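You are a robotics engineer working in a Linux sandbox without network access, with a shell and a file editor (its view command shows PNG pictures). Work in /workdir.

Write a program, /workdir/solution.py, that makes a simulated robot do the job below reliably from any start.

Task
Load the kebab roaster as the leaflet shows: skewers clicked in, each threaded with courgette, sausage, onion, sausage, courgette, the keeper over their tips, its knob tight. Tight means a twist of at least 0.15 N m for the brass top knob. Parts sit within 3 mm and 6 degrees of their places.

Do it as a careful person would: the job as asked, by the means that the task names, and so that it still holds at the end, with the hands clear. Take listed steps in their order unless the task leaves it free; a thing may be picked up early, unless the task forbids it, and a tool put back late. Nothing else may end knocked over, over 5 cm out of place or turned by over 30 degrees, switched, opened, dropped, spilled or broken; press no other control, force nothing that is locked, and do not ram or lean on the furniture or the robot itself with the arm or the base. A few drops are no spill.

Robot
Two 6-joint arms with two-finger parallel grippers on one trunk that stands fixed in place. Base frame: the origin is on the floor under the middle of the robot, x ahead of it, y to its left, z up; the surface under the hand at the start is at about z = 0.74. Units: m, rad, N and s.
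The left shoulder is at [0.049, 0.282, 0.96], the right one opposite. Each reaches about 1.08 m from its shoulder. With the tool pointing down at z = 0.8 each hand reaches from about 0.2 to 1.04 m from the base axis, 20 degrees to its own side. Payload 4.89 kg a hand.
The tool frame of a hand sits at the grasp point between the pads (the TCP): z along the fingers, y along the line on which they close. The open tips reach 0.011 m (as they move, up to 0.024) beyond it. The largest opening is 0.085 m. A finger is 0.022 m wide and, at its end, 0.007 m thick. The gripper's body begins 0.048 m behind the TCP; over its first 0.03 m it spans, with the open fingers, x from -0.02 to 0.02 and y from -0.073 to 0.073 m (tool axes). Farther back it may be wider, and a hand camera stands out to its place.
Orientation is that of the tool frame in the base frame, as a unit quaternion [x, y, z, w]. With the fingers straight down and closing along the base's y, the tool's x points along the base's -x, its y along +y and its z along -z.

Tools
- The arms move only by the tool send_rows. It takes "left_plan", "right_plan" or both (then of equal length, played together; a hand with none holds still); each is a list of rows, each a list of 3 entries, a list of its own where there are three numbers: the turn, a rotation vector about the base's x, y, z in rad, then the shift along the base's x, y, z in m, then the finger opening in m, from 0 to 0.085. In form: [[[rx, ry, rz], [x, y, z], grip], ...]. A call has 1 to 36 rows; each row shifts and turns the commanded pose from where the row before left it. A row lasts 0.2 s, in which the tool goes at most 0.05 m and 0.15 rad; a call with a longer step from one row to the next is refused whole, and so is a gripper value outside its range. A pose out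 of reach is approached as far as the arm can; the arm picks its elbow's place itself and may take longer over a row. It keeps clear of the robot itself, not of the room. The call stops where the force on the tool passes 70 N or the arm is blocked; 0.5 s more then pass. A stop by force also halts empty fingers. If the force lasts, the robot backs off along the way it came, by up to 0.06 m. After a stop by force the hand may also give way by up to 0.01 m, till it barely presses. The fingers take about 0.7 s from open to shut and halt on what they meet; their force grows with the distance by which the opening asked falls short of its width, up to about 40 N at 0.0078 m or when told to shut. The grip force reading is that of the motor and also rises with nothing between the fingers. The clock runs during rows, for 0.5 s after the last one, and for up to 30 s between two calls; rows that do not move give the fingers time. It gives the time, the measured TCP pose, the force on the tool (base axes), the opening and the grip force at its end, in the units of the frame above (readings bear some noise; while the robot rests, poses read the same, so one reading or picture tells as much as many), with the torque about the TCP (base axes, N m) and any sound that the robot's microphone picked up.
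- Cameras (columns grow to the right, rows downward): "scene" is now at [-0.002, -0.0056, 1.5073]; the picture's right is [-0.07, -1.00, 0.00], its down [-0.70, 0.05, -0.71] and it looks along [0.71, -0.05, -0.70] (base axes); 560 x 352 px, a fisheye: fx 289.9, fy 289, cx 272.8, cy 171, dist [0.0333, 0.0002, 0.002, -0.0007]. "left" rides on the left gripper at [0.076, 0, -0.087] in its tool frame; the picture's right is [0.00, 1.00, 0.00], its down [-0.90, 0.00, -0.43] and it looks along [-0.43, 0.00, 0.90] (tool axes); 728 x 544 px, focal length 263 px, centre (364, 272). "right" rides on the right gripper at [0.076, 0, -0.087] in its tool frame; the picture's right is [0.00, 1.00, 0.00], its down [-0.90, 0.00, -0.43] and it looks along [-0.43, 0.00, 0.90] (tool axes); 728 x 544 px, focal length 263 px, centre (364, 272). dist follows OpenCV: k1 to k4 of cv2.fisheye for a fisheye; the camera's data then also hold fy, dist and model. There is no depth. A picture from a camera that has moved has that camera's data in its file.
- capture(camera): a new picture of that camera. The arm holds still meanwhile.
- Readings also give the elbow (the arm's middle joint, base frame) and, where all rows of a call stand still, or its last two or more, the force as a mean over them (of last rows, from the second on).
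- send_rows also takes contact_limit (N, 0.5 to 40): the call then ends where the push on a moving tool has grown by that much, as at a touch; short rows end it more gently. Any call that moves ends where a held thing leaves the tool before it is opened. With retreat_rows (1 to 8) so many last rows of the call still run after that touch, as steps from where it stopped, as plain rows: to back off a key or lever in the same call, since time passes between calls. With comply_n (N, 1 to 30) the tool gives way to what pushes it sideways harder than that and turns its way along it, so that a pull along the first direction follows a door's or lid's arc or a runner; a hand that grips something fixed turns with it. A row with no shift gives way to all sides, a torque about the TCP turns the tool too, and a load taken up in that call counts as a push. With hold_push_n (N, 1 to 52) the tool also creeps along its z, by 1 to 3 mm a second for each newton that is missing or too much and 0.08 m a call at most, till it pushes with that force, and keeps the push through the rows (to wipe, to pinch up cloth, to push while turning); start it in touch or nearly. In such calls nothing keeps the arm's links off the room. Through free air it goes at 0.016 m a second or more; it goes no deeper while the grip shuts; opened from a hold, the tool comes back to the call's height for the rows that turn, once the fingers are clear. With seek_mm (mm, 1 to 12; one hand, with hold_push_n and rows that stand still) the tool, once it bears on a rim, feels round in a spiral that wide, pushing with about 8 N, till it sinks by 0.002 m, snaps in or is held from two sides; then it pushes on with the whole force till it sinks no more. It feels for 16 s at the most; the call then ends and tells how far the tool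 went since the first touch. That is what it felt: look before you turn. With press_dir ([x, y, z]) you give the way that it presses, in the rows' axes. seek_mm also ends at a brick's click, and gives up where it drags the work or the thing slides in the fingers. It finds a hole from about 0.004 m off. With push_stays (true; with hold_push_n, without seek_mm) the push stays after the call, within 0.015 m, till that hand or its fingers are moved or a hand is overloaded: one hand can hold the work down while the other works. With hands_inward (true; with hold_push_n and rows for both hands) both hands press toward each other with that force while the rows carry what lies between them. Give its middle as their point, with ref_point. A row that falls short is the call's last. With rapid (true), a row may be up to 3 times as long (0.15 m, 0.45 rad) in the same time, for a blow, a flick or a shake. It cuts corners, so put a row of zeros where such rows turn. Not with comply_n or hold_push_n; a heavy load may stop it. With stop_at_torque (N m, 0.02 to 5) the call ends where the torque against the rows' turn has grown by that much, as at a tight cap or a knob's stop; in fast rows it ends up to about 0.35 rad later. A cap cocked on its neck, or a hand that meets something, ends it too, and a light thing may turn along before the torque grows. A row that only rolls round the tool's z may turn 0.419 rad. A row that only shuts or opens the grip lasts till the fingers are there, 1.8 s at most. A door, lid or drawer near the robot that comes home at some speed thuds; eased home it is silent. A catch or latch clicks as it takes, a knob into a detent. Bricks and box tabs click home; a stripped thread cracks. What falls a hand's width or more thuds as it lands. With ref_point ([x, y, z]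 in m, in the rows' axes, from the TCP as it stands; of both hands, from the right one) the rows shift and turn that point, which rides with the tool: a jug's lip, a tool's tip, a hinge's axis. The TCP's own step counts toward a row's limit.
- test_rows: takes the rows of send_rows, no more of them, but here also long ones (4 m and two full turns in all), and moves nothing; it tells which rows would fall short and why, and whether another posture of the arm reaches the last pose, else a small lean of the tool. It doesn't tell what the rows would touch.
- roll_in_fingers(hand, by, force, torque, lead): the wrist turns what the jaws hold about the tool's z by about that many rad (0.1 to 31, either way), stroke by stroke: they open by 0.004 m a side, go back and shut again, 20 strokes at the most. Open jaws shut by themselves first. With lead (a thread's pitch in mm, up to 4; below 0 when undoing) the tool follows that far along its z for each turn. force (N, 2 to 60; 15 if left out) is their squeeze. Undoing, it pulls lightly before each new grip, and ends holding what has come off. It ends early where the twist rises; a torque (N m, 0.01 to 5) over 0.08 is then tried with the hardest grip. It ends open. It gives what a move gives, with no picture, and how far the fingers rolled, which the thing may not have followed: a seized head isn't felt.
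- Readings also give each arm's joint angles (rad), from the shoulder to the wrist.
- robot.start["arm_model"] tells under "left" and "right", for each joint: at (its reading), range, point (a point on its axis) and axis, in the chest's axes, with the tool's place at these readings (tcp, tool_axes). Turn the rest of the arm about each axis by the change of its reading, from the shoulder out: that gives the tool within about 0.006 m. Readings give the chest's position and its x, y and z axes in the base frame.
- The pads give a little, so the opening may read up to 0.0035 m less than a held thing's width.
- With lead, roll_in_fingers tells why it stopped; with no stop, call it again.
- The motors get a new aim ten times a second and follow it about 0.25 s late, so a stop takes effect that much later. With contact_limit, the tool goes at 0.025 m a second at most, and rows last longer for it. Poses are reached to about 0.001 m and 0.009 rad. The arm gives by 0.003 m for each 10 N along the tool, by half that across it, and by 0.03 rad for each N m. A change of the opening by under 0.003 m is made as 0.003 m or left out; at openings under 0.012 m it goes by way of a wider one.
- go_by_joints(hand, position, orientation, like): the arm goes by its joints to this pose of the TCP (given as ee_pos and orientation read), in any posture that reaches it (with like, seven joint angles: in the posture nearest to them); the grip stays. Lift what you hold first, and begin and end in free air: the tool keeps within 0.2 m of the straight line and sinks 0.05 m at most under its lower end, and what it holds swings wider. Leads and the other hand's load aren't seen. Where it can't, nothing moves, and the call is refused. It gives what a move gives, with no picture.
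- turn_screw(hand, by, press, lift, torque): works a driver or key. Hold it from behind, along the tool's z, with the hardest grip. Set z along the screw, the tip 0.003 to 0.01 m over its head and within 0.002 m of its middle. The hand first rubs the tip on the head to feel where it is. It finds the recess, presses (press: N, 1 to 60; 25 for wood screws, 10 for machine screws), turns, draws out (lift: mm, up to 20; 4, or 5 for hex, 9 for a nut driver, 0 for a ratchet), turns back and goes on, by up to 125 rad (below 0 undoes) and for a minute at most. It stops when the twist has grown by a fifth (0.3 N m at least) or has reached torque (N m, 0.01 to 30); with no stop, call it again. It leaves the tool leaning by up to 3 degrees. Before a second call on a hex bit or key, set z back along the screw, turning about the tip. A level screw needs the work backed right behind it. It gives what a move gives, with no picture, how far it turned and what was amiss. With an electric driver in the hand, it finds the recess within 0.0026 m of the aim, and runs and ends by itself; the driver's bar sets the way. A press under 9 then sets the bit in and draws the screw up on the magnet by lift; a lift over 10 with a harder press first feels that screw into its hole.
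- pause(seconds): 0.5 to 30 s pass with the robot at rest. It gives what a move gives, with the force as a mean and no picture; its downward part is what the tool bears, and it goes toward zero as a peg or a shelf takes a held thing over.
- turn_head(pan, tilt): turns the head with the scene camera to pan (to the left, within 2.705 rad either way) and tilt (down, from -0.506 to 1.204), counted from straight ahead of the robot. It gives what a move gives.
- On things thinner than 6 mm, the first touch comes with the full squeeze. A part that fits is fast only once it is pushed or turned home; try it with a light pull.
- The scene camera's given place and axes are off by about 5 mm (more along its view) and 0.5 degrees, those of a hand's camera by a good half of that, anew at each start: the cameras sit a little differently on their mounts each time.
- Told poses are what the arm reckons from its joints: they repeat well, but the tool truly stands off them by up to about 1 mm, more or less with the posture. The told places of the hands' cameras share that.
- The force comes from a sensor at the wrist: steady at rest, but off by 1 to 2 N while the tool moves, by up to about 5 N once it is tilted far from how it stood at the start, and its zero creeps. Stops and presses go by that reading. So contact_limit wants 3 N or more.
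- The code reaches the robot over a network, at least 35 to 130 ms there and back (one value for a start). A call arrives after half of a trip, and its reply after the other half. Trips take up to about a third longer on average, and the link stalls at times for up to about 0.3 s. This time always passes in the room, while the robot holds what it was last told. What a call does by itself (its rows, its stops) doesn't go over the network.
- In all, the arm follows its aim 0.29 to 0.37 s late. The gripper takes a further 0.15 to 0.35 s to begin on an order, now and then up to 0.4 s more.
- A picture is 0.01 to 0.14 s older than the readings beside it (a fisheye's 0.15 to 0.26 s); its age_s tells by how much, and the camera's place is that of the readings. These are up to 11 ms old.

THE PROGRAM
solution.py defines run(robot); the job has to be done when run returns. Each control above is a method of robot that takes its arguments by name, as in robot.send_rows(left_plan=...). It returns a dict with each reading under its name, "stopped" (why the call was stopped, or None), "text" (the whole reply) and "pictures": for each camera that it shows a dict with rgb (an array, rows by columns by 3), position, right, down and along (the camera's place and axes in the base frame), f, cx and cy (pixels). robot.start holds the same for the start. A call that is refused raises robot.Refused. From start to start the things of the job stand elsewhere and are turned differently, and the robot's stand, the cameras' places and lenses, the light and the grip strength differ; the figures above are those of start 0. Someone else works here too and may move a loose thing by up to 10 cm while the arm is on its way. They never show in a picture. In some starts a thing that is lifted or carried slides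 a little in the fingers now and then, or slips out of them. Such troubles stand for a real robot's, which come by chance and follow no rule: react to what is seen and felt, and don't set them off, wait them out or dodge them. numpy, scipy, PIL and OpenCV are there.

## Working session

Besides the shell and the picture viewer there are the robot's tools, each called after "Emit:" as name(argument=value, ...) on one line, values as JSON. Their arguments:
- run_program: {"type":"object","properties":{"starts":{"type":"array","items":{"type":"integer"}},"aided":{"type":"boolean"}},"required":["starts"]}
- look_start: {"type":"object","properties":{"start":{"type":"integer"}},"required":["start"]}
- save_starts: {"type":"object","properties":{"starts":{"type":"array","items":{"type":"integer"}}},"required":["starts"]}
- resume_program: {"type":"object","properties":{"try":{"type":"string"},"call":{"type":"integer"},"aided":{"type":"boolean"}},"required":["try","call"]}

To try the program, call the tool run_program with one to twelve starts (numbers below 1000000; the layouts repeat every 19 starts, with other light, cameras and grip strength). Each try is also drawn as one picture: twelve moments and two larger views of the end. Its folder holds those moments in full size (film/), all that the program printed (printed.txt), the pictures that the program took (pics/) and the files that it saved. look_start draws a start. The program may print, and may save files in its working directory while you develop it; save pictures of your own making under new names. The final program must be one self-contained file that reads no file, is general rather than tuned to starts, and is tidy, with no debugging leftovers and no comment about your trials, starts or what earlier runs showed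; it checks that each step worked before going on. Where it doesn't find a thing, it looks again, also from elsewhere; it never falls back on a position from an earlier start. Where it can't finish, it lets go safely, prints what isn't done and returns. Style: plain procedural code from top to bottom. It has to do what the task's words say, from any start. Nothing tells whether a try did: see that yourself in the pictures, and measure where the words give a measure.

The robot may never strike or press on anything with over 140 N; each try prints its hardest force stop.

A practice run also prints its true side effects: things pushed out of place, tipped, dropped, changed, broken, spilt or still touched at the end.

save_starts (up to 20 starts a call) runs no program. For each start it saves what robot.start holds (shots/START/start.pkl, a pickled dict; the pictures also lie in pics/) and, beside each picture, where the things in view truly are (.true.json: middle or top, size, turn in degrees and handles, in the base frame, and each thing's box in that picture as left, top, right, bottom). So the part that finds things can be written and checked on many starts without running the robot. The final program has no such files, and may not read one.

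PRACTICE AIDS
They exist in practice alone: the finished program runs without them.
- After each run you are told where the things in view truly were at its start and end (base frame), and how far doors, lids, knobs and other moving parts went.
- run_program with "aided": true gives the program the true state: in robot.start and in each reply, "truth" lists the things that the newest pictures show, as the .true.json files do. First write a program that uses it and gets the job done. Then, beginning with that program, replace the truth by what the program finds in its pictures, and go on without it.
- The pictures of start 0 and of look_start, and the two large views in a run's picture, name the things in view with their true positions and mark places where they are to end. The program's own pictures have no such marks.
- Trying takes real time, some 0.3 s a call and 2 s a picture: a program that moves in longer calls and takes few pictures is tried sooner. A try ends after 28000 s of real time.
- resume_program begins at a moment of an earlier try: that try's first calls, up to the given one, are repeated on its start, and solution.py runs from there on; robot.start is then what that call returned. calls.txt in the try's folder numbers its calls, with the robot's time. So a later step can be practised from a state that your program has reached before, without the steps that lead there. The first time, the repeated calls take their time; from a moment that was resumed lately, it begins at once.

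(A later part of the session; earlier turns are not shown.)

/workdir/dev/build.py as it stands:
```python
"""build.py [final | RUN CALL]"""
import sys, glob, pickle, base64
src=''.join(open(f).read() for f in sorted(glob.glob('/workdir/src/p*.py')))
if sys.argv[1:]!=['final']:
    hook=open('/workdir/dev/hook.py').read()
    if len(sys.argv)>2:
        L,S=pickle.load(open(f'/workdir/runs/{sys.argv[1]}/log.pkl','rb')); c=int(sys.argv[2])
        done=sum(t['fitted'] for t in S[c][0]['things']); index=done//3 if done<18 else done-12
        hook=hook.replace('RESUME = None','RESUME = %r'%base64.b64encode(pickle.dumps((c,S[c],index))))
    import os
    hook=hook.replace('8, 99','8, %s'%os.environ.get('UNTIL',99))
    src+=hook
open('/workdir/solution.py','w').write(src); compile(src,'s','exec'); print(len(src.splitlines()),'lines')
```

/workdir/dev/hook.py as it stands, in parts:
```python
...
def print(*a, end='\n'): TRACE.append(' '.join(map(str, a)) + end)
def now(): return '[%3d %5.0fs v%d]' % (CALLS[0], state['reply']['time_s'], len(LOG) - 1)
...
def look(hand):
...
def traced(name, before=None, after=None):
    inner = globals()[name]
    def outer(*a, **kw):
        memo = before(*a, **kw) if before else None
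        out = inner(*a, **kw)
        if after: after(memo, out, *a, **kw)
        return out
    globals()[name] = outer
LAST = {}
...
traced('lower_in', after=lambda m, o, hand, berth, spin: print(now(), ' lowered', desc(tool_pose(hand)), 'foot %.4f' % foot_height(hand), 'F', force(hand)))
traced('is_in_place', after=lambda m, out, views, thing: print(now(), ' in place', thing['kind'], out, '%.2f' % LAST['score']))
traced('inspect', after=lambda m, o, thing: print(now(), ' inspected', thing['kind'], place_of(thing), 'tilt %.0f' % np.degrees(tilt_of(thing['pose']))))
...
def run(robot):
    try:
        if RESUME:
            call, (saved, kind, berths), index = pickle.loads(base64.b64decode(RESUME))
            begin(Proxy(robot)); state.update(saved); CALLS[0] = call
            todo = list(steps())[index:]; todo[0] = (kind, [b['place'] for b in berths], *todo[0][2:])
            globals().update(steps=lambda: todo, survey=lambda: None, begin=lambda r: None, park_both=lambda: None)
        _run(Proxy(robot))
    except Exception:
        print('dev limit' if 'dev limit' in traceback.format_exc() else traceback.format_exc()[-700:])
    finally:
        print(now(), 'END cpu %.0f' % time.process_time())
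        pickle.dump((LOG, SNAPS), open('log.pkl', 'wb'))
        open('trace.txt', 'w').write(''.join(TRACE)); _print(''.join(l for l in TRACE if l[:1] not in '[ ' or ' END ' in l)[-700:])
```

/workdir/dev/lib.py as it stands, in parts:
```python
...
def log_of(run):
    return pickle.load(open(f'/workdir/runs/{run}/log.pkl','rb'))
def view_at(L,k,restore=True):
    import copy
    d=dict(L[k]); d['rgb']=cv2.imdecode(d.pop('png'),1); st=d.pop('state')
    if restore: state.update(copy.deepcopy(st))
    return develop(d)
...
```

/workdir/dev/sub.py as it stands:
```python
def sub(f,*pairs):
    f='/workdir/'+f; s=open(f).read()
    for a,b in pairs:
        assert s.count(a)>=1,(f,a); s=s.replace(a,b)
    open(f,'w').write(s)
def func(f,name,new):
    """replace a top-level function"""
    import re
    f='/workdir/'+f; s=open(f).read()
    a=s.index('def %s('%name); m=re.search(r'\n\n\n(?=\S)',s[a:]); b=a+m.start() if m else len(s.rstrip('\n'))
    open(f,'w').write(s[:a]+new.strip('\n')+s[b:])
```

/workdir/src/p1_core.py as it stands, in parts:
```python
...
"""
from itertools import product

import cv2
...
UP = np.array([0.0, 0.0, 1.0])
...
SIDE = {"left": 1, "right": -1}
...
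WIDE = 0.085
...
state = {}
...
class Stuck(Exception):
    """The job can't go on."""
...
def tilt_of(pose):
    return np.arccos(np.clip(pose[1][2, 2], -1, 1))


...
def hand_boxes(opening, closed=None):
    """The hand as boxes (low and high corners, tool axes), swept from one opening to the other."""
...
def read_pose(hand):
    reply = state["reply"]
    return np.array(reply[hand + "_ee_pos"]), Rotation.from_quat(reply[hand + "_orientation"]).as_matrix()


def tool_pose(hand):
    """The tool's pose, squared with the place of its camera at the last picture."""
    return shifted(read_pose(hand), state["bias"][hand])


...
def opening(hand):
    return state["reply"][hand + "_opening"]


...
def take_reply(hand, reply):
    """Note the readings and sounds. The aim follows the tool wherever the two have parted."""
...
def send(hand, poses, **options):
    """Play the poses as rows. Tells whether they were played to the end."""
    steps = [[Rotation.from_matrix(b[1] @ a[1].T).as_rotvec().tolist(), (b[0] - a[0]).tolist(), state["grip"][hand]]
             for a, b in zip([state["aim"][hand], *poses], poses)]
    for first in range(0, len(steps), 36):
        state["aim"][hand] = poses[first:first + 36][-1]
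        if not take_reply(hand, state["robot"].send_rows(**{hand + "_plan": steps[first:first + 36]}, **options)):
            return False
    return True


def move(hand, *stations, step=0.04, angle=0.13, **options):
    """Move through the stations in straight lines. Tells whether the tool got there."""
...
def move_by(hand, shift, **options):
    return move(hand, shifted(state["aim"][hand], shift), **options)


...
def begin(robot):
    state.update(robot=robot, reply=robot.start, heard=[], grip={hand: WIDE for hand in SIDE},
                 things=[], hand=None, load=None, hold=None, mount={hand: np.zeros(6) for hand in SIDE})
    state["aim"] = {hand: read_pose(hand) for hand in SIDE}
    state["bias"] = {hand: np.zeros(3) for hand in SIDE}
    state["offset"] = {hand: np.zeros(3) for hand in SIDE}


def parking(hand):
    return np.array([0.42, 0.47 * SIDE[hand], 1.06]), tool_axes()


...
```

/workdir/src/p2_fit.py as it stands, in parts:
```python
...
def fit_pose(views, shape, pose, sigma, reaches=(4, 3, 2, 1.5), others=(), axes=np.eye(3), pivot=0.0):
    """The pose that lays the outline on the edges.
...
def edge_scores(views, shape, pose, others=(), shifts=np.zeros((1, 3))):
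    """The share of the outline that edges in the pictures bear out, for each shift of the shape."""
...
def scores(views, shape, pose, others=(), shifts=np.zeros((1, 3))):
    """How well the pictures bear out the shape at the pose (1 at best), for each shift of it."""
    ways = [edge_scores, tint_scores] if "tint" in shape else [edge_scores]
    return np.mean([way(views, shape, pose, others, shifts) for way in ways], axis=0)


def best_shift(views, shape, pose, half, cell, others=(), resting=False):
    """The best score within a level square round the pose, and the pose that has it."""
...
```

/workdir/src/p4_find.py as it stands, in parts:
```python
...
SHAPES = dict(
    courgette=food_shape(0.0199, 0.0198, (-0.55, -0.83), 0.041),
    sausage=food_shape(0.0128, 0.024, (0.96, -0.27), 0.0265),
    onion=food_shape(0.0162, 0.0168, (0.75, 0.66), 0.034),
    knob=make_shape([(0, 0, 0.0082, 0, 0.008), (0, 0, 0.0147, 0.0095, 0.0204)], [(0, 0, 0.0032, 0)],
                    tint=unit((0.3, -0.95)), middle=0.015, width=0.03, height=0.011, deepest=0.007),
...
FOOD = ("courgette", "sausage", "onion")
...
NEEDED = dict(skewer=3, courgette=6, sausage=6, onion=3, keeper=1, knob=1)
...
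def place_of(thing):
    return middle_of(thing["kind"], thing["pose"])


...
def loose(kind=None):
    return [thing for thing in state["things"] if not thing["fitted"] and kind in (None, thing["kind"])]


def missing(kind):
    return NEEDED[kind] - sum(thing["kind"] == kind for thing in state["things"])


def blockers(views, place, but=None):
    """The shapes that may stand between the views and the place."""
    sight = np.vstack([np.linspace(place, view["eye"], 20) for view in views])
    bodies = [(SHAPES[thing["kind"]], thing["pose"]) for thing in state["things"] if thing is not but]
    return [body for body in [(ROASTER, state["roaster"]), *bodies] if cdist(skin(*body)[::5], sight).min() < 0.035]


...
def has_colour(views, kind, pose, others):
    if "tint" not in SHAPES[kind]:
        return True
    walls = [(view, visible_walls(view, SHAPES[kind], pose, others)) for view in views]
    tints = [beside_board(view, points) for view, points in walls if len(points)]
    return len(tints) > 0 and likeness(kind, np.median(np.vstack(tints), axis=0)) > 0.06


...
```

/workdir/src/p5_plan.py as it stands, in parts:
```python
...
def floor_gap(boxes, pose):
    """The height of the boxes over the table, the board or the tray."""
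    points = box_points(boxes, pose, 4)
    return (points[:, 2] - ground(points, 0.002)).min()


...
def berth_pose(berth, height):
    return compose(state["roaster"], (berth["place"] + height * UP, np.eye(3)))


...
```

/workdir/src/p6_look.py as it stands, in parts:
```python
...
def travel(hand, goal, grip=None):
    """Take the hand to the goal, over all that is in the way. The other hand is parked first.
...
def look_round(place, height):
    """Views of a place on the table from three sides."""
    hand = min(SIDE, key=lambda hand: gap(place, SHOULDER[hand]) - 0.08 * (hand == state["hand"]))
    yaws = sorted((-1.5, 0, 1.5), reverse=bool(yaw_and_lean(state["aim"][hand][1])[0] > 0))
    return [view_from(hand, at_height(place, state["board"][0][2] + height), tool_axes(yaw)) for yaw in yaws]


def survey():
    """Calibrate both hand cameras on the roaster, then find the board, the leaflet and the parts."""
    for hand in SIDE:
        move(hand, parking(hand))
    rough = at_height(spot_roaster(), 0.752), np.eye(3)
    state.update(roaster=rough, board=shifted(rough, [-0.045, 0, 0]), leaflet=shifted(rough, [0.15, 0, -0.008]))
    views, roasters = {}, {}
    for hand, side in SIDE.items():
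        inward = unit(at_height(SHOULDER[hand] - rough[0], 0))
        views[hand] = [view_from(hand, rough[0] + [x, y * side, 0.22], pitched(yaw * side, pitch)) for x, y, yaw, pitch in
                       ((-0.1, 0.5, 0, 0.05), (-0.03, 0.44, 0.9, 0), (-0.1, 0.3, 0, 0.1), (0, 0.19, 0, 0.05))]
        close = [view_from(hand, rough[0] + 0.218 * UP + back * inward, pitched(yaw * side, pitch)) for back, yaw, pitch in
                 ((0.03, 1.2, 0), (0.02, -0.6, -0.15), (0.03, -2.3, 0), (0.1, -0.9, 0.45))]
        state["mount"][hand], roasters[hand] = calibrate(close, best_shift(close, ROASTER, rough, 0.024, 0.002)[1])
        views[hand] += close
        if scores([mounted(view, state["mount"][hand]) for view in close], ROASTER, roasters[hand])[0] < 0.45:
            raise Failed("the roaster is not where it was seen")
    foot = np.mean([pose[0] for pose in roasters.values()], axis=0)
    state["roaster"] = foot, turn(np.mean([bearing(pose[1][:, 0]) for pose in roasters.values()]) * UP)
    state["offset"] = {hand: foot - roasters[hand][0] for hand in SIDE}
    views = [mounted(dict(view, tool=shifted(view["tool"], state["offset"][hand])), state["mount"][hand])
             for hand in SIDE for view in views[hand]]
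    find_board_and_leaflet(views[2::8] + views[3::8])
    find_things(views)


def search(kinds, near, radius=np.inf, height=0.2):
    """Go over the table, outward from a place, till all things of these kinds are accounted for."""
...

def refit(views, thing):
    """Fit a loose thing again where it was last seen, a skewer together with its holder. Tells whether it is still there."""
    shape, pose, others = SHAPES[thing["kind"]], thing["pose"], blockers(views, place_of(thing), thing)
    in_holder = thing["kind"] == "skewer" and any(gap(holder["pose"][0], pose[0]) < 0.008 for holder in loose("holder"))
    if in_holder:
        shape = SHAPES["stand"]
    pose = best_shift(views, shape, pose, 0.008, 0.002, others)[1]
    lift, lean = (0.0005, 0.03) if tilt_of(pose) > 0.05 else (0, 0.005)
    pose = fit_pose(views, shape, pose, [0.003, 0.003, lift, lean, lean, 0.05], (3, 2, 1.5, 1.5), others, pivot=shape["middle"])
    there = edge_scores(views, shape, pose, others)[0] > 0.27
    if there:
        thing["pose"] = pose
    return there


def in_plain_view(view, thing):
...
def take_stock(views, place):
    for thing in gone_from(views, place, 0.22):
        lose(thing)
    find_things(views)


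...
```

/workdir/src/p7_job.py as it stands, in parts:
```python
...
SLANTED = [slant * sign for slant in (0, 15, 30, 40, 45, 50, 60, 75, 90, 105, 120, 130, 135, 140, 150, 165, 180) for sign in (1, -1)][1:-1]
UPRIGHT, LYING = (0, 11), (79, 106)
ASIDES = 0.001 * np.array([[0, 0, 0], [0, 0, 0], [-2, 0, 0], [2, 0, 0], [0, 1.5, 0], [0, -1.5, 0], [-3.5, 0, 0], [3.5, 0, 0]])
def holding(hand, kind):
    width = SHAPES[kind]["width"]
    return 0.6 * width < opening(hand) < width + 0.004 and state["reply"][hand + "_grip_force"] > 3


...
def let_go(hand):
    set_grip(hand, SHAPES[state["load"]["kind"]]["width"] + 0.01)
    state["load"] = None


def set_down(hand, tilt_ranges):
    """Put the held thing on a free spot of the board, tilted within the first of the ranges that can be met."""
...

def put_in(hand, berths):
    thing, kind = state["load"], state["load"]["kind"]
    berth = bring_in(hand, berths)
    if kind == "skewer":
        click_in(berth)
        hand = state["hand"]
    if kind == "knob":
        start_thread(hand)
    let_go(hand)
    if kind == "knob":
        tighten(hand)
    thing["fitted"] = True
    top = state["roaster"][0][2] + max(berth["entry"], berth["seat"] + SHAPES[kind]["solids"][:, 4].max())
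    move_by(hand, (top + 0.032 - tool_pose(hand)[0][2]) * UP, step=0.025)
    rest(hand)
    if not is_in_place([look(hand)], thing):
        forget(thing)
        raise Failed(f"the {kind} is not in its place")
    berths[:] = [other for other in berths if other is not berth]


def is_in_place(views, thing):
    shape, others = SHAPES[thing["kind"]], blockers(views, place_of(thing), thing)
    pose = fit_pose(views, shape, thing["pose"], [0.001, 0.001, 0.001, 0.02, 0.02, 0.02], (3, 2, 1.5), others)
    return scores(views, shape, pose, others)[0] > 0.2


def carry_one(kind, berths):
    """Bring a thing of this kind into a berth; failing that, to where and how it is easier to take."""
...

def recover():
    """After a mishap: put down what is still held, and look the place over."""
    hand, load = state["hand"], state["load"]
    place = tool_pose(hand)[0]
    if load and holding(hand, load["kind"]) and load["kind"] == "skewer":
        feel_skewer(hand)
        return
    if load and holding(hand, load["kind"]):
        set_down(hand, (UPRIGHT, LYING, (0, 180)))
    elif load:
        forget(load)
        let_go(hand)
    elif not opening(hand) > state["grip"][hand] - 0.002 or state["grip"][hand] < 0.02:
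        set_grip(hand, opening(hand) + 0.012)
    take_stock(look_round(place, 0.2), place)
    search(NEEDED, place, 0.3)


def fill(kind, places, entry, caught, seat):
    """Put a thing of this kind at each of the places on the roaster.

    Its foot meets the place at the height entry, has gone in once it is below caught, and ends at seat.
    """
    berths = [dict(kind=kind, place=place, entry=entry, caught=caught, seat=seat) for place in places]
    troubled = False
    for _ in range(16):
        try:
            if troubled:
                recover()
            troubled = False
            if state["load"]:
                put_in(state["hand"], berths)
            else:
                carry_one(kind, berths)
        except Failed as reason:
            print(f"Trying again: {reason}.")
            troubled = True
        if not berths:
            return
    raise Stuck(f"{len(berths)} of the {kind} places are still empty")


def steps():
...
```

View /workdir/v/a.png

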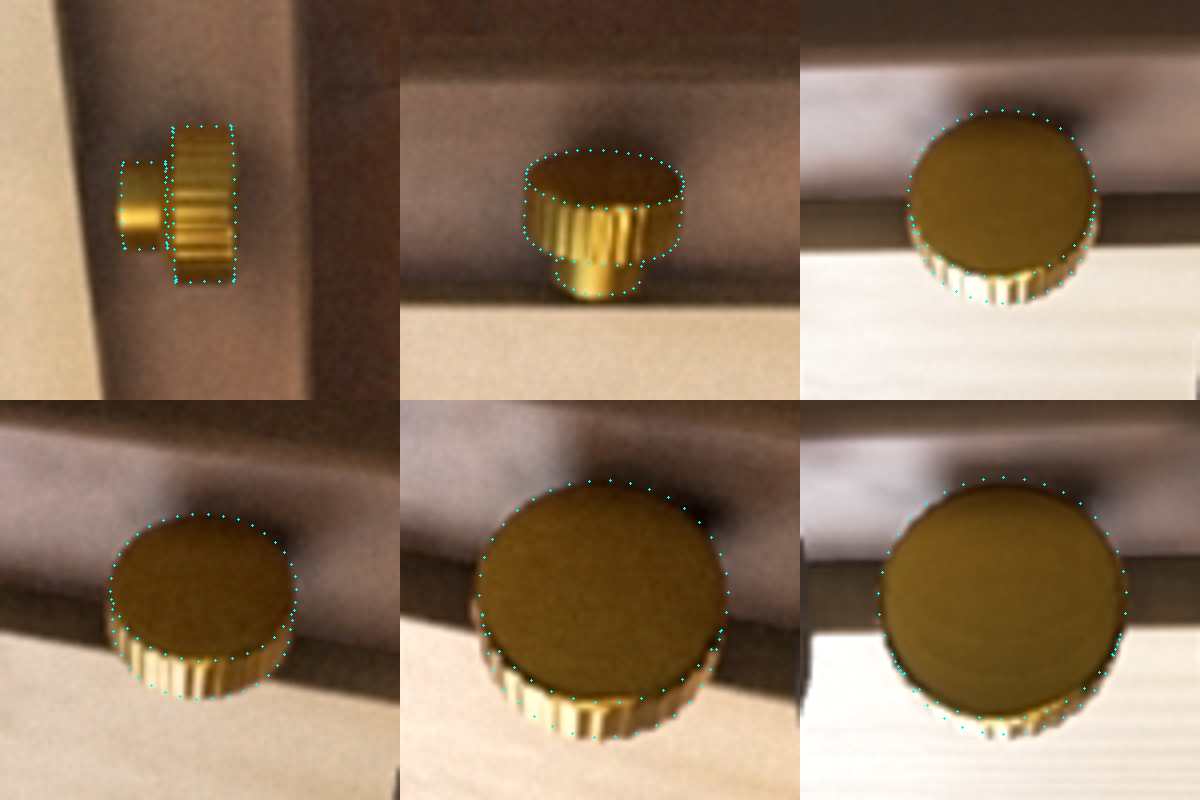

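```bash
cd /workdir && cp -r src src_023 && cat > dev/ed.py <<'EOF'
import sys; sys.path.insert(0,'dev')
from sub import *
sub('p1_core.py',
('''        state["aim"][hand] = poses[first:first + 36][-1]
        if not take_reply(hand, state["robot"].send_rows(**{hand + "_plan": steps[first:first + 36]}, **options)):
''','''        reply = state["robot"].send_rows(**{hand + "_plan": steps[first:first + 36]}, **options)
        state["aim"][hand] = poses[first:first + 36][-1]
        if not take_reply(hand, reply):
'''),
('''    state.update(robot=robot, reply=robot.start, heard=[], grip={hand: WIDE for hand in SIDE},
                 things=[], hand=None, load=None, hold=None, mount={hand: np.zeros(6) for hand in SIDE})
    state["aim"] = {hand: read_pose(hand) for hand in SIDE}
    state["bias"] = {hand: np.zeros(3) for hand in SIDE}
    state["offset"] = {hand: np.zeros(3) for hand in SIDE}
''','''    state.update(robot=robot, reply=robot.start, heard=[], hand=None, load=None, hold=None)
    state["aim"] = {hand: read_pose(hand) for hand in SIDE}
    state["grip"] = {hand: WIDE for hand in SIDE}
    state["bias"] = {hand: np.zeros(3) for hand in SIDE}
'''),
('from itertools import product\n','from contextlib import suppress\nfrom itertools import product\n'))
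sub('p6_look.py',
('''    for hand in SIDE:
        move(hand, parking(hand))
    rough''','''    for hand in SIDE:
        move(hand, parking(hand))
    state.update(things=[], mount={hand: np.zeros(6) for hand in SIDE}, offset={hand: np.zeros(3) for hand in SIDE})
    rough'''),
('''    pose = best_shift(views, shape, pose, 0.008, 0.002, others)[1]
    lift, lean = (0.0005, 0.03) if tilt_of(pose) > 0.05 else (0, 0.005)
    pose = fit_pose(views, shape, pose, [0.003, 0.003, lift, lean, lean, 0.05], (3, 2, 1.5, 1.5), others, pivot=shape["middle"])
    there = edge_scores(views, shape, pose, others)[0] > 0.27
    if there:
        thing["pose"] = pose
    return there
''','''    lift, lean = (0.0005, 0.03) if tilt_of(pose) > 0.05 else (0, 0.005)
    poses = [fit_pose(views, shape, start, [0.003, 0.003, lift, lean, lean, 0.05], (3, 2, 1.5, 1.5), others, pivot=shape["middle"])
             for start in (best_shift(views, shape, pose, 0.008, 0.002, others)[1], pose)]
    found = [edge_scores(views, shape, pose, others)[0] for pose in poses]
    if max(found) > 0.27:
        thing["pose"] = poses[np.argmax(found)]
    return max(found) > 0.27
'''),
('''def refit(views, thing):''','''def find_everything():
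    for _ in range(3):
        try:
            survey()
            search(NEEDED, state["aim"][state["hand"]][0])
            return
        except Failed as reason:
            print(f"Looking again: {reason}.")
    raise Stuck("the roaster and its parts could not be made out")


def refit(views, thing):'''))
sub('p7_job.py',
('UPRIGHT, LYING = (0, 11), (79, 106)','UPRIGHT, LYING, LEANING, ANY_WAY = (0, 11), (79, 106), (45, 180), (0, 180)'),
('    return scores(views, shape, pose, others)[0] > 0.2\n','    return edge_scores(views, shape, pose, others)[0] > 0.3\n'),
('def recover():','''def count_landed(views, berths):
    """A slice or the keeper that left the fingers over its berth may have landed in it."""
    for berth in list(berths):
        kind, pose = berth["kind"], berth_pose(berth, berth["seat"])
        thing = dict(kind=kind, pose=pose, fitted=True)
        if kind in (*FOOD, "keeper") and missing(kind) > 0 and is_in_place(views, thing):
            if has_colour(views, kind, pose, blockers(views, place_of(thing))):
                state["things"].append(thing)
                close(berths, berth)


def recover(berths):'''),
('set_down(hand, (UPRIGHT, LYING, (0, 180)))','set_down(hand, (UPRIGHT, LYING, ANY_WAY))'),
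('''    take_stock(look_round(place, 0.2), place)
    search(NEEDED, place, 0.3)
''','''    views = look_round(place, 0.2)
    take_stock(views, place)
    count_landed(views, berths)
    search(NEEDED, place, 0.3)
'''),
('''    berths[:] = [other for other in berths if other is not berth]
''','''    close(berths, berth)
'''),
('def put_in(hand, berths):','''def close(berths, berth):
    berths[:] = [other for other in berths if other is not berth]


def put_in(hand, berths):'''),
('''            if troubled:
                recover()
            troubled = False
            if state["load"]:
                put_in(state["hand"], berths)
            else:
                carry_one(kind, berths)
        except Failed as reason:
''','''            if troubled:
                recover(berths)
            elif state["load"]:
                put_in(state["hand"], berths)
            else:
                carry_one(kind, berths)
            troubled = False
        except (Failed, state["robot"].Refused) as reason:
'''),
('for _ in range(16):','for _ in range(24):'))
func('p7_job.py','run','''def withdraw(hand):
    """Put down what is still held, on a free spot or else straight below, and take the hand clear."""
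    load = state["load"]
    if load and holding(hand, load["kind"]):
        with suppress(Failed):
            set_down(hand, [LEANING] if load["kind"] == "skewer" else [UPRIGHT, LYING, ANY_WAY])
    if state["load"]:
        if holding(hand, load["kind"]):
            move_by(hand, (0.002 - floor_gap(hand_boxes(opening(hand)), tool_pose(hand))) * UP, step=0.005, contact_limit=3)
        let_go(hand)
    try:
        travel(hand, parking(hand))
    except Failed:
        move_by(hand, 0.15 * UP, step=0.01, contact_limit=5)


def run(robot):
    begin(robot)
    todo = list(steps())
    try:
        find_everything()
        while todo:
            fill(*todo[0])
            todo.pop(0)
        print("The roaster is loaded and its knob is tight.")
    except (Stuck, robot.Refused) as reason:
        print(f"Stopped: {reason}. Not done: {', '.join(step[0] for step in todo)}.")
    if state["hand"]:
        withdraw(state["hand"])
''')
EOF
cat dev/sub.py; python3 dev/ed.py; sed -i 's/survey=lambda: None/find_everything=lambda: None/' dev/hook.py
cat > dev/t.py <<'EOF'
import sys; sys.path.insert(0,'dev')
from lib import *
for run in sorted(glob.glob('runs/02[13]_*'))[::2]:
    L,S=log_of(run[5:]); k=len(L)-1
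    if not L[k]['tag'].startswith('put_in'): continue
    v=view_at(L,k); t=[t for t in state['things'] if t['kind']=='knob'][0]
    shape, others = SHAPES['knob'], blockers([v], place_of(t), t)
    pose = fit_pose([v], shape, t["pose"], [0.001, 0.001, 0.001, 0.02, 0.02, 0.02], (3, 2, 1.5), others)
    print(run,edge_scores([v],shape,pose,others).round(2),(1000*(pose[0]-t['pose'][0])).round(1))
L,S=log_of('023_start39')
for k in (102,107,111):
    v=view_at(L,k); t=loose('knob')[0]; p=place_of(t); print(refit([v],t),1000*(place_of(t)-p))
EOF
python3 dev/t.py
```

```text
def sub(f,*pairs):
    f='/workdir/'+f; s=open(f).read()
    for a,b in pairs:
        assert s.count(a)>=1,(f,a); s=s.replace(a,b)
    open(f,'w').write(s)
def func(f,name,new):
    """replace a top-level function"""
    import re
    f='/workdir/'+f; s=open(f).read()
    a=s.index('def %s('%name); m=re.search(r'\n\n\n(?=\S)',s[a:]); b=a+m.start() if m else len(s.rstrip('\n'))
    open(f,'w').write(s[:a]+new.strip('\n')+s[b:])
runs/021_start21 [0.5] [-0.6  0.1 -0.1]
runs/021_start24 [0.52] [-0.7 -0.6 -0.1]
runs/021_start26 [0.47] [-0.5 -0.2  0.2]
runs/021_start29 [0.51] [-0.1 -0.5 -0.2]
runs/023_start30 [0.58] [ 0.   0.3 -0.6]
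runs/023_start35 [0.54] [-0.  -0.3 -0.3]
runs/023_start39 [0.52] [ 0.  -0.7 -0.3]
False [0. 0. 0.]
False [0. 0. 0.]
False [0. 0. 0.]Traceback (most recent call last):
  File "/workdir/dev/ed.py", line 3, in <module>
    sub('p1_core.py',
    ~~~^^^^^^^^^^^^^^
    ('''        state["aim"][hand] = poses[first:first + 36][-1]
    ^^^^^^^^^^^^^^^^^^^^^^^^^^^^^^^^^^^^^^^^^^^^^^^^^^^^^^^^^^^^
    ...<14 lines>...
    '''),
    ^^^^^
    ('from itertools import product\n','from contextlib import suppress\nfrom itertools import product\n'))
    ^^^^^^^^^^^^^^^^^^^^^^^^^^^^^^^^^^^^^^^^^^^^^^^^^^^^^^^^^^^^^^^^^^^^^^^^^^^^^^^^^^^^^^^^^^^^^^^^^^^^^^^
  File "/workdir/dev/sub.py", line 2, in sub
    f='/workdir/'+f; s=open(f).read()
                       ~~~~^^^
FileNotFoundError: [Errno 2] No such file or directory: '/workdir/p1_core.py'
```

```bash
cd /workdir && sed -i "s#f='/workdir/'+f#f='/workdir/'+('' if '/' in f else 'src/')+f#" dev/sub.py && python3 dev/ed.py && python3 dev/t.py | tail -3 && python3 dev/build.py
```

```text
True [ 0.8037 -0.1149 -0.0539]
True [ 0.3668 -0.2771  0.2093]
True [ 1.437  -0.3479 -0.1112]
1651 lines
```

```bash
cd /workdir && cat > dev/ed.py <<'EOF'
import sys; sys.path.insert(0,'dev')
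from sub import *
sub('p7_job.py',
('''    if not is_in_place([look(hand)], thing):
''','''    if presence([look(hand)], thing) < 0.25:
'''),
('''def is_in_place(views, thing):
''','''def presence(views, thing):
    """How well the pictures bear out that the thing is in its place."""
'''),
('    return edge_scores(views, shape, pose, others)[0] > 0.3\n','    return edge_scores(views, shape, pose, others)[0]\n'),
('and is_in_place(views, thing):','and presence(views, thing) > 0.36:'))
sub('dev/hook.py',("traced('is_in_place', after=lambda m, out, views, thing: print(now(), ' in place', thing['kind'], out, '%.2f' % LAST['score']))",
"traced('presence', after=lambda m, out, views, thing: print(now(), ' in place', thing['kind'], out > 0.25, '%.2f' % out))"))
EOF
python3 dev/ed.py && python3 dev/build.py
```

```text
1652 lines
```

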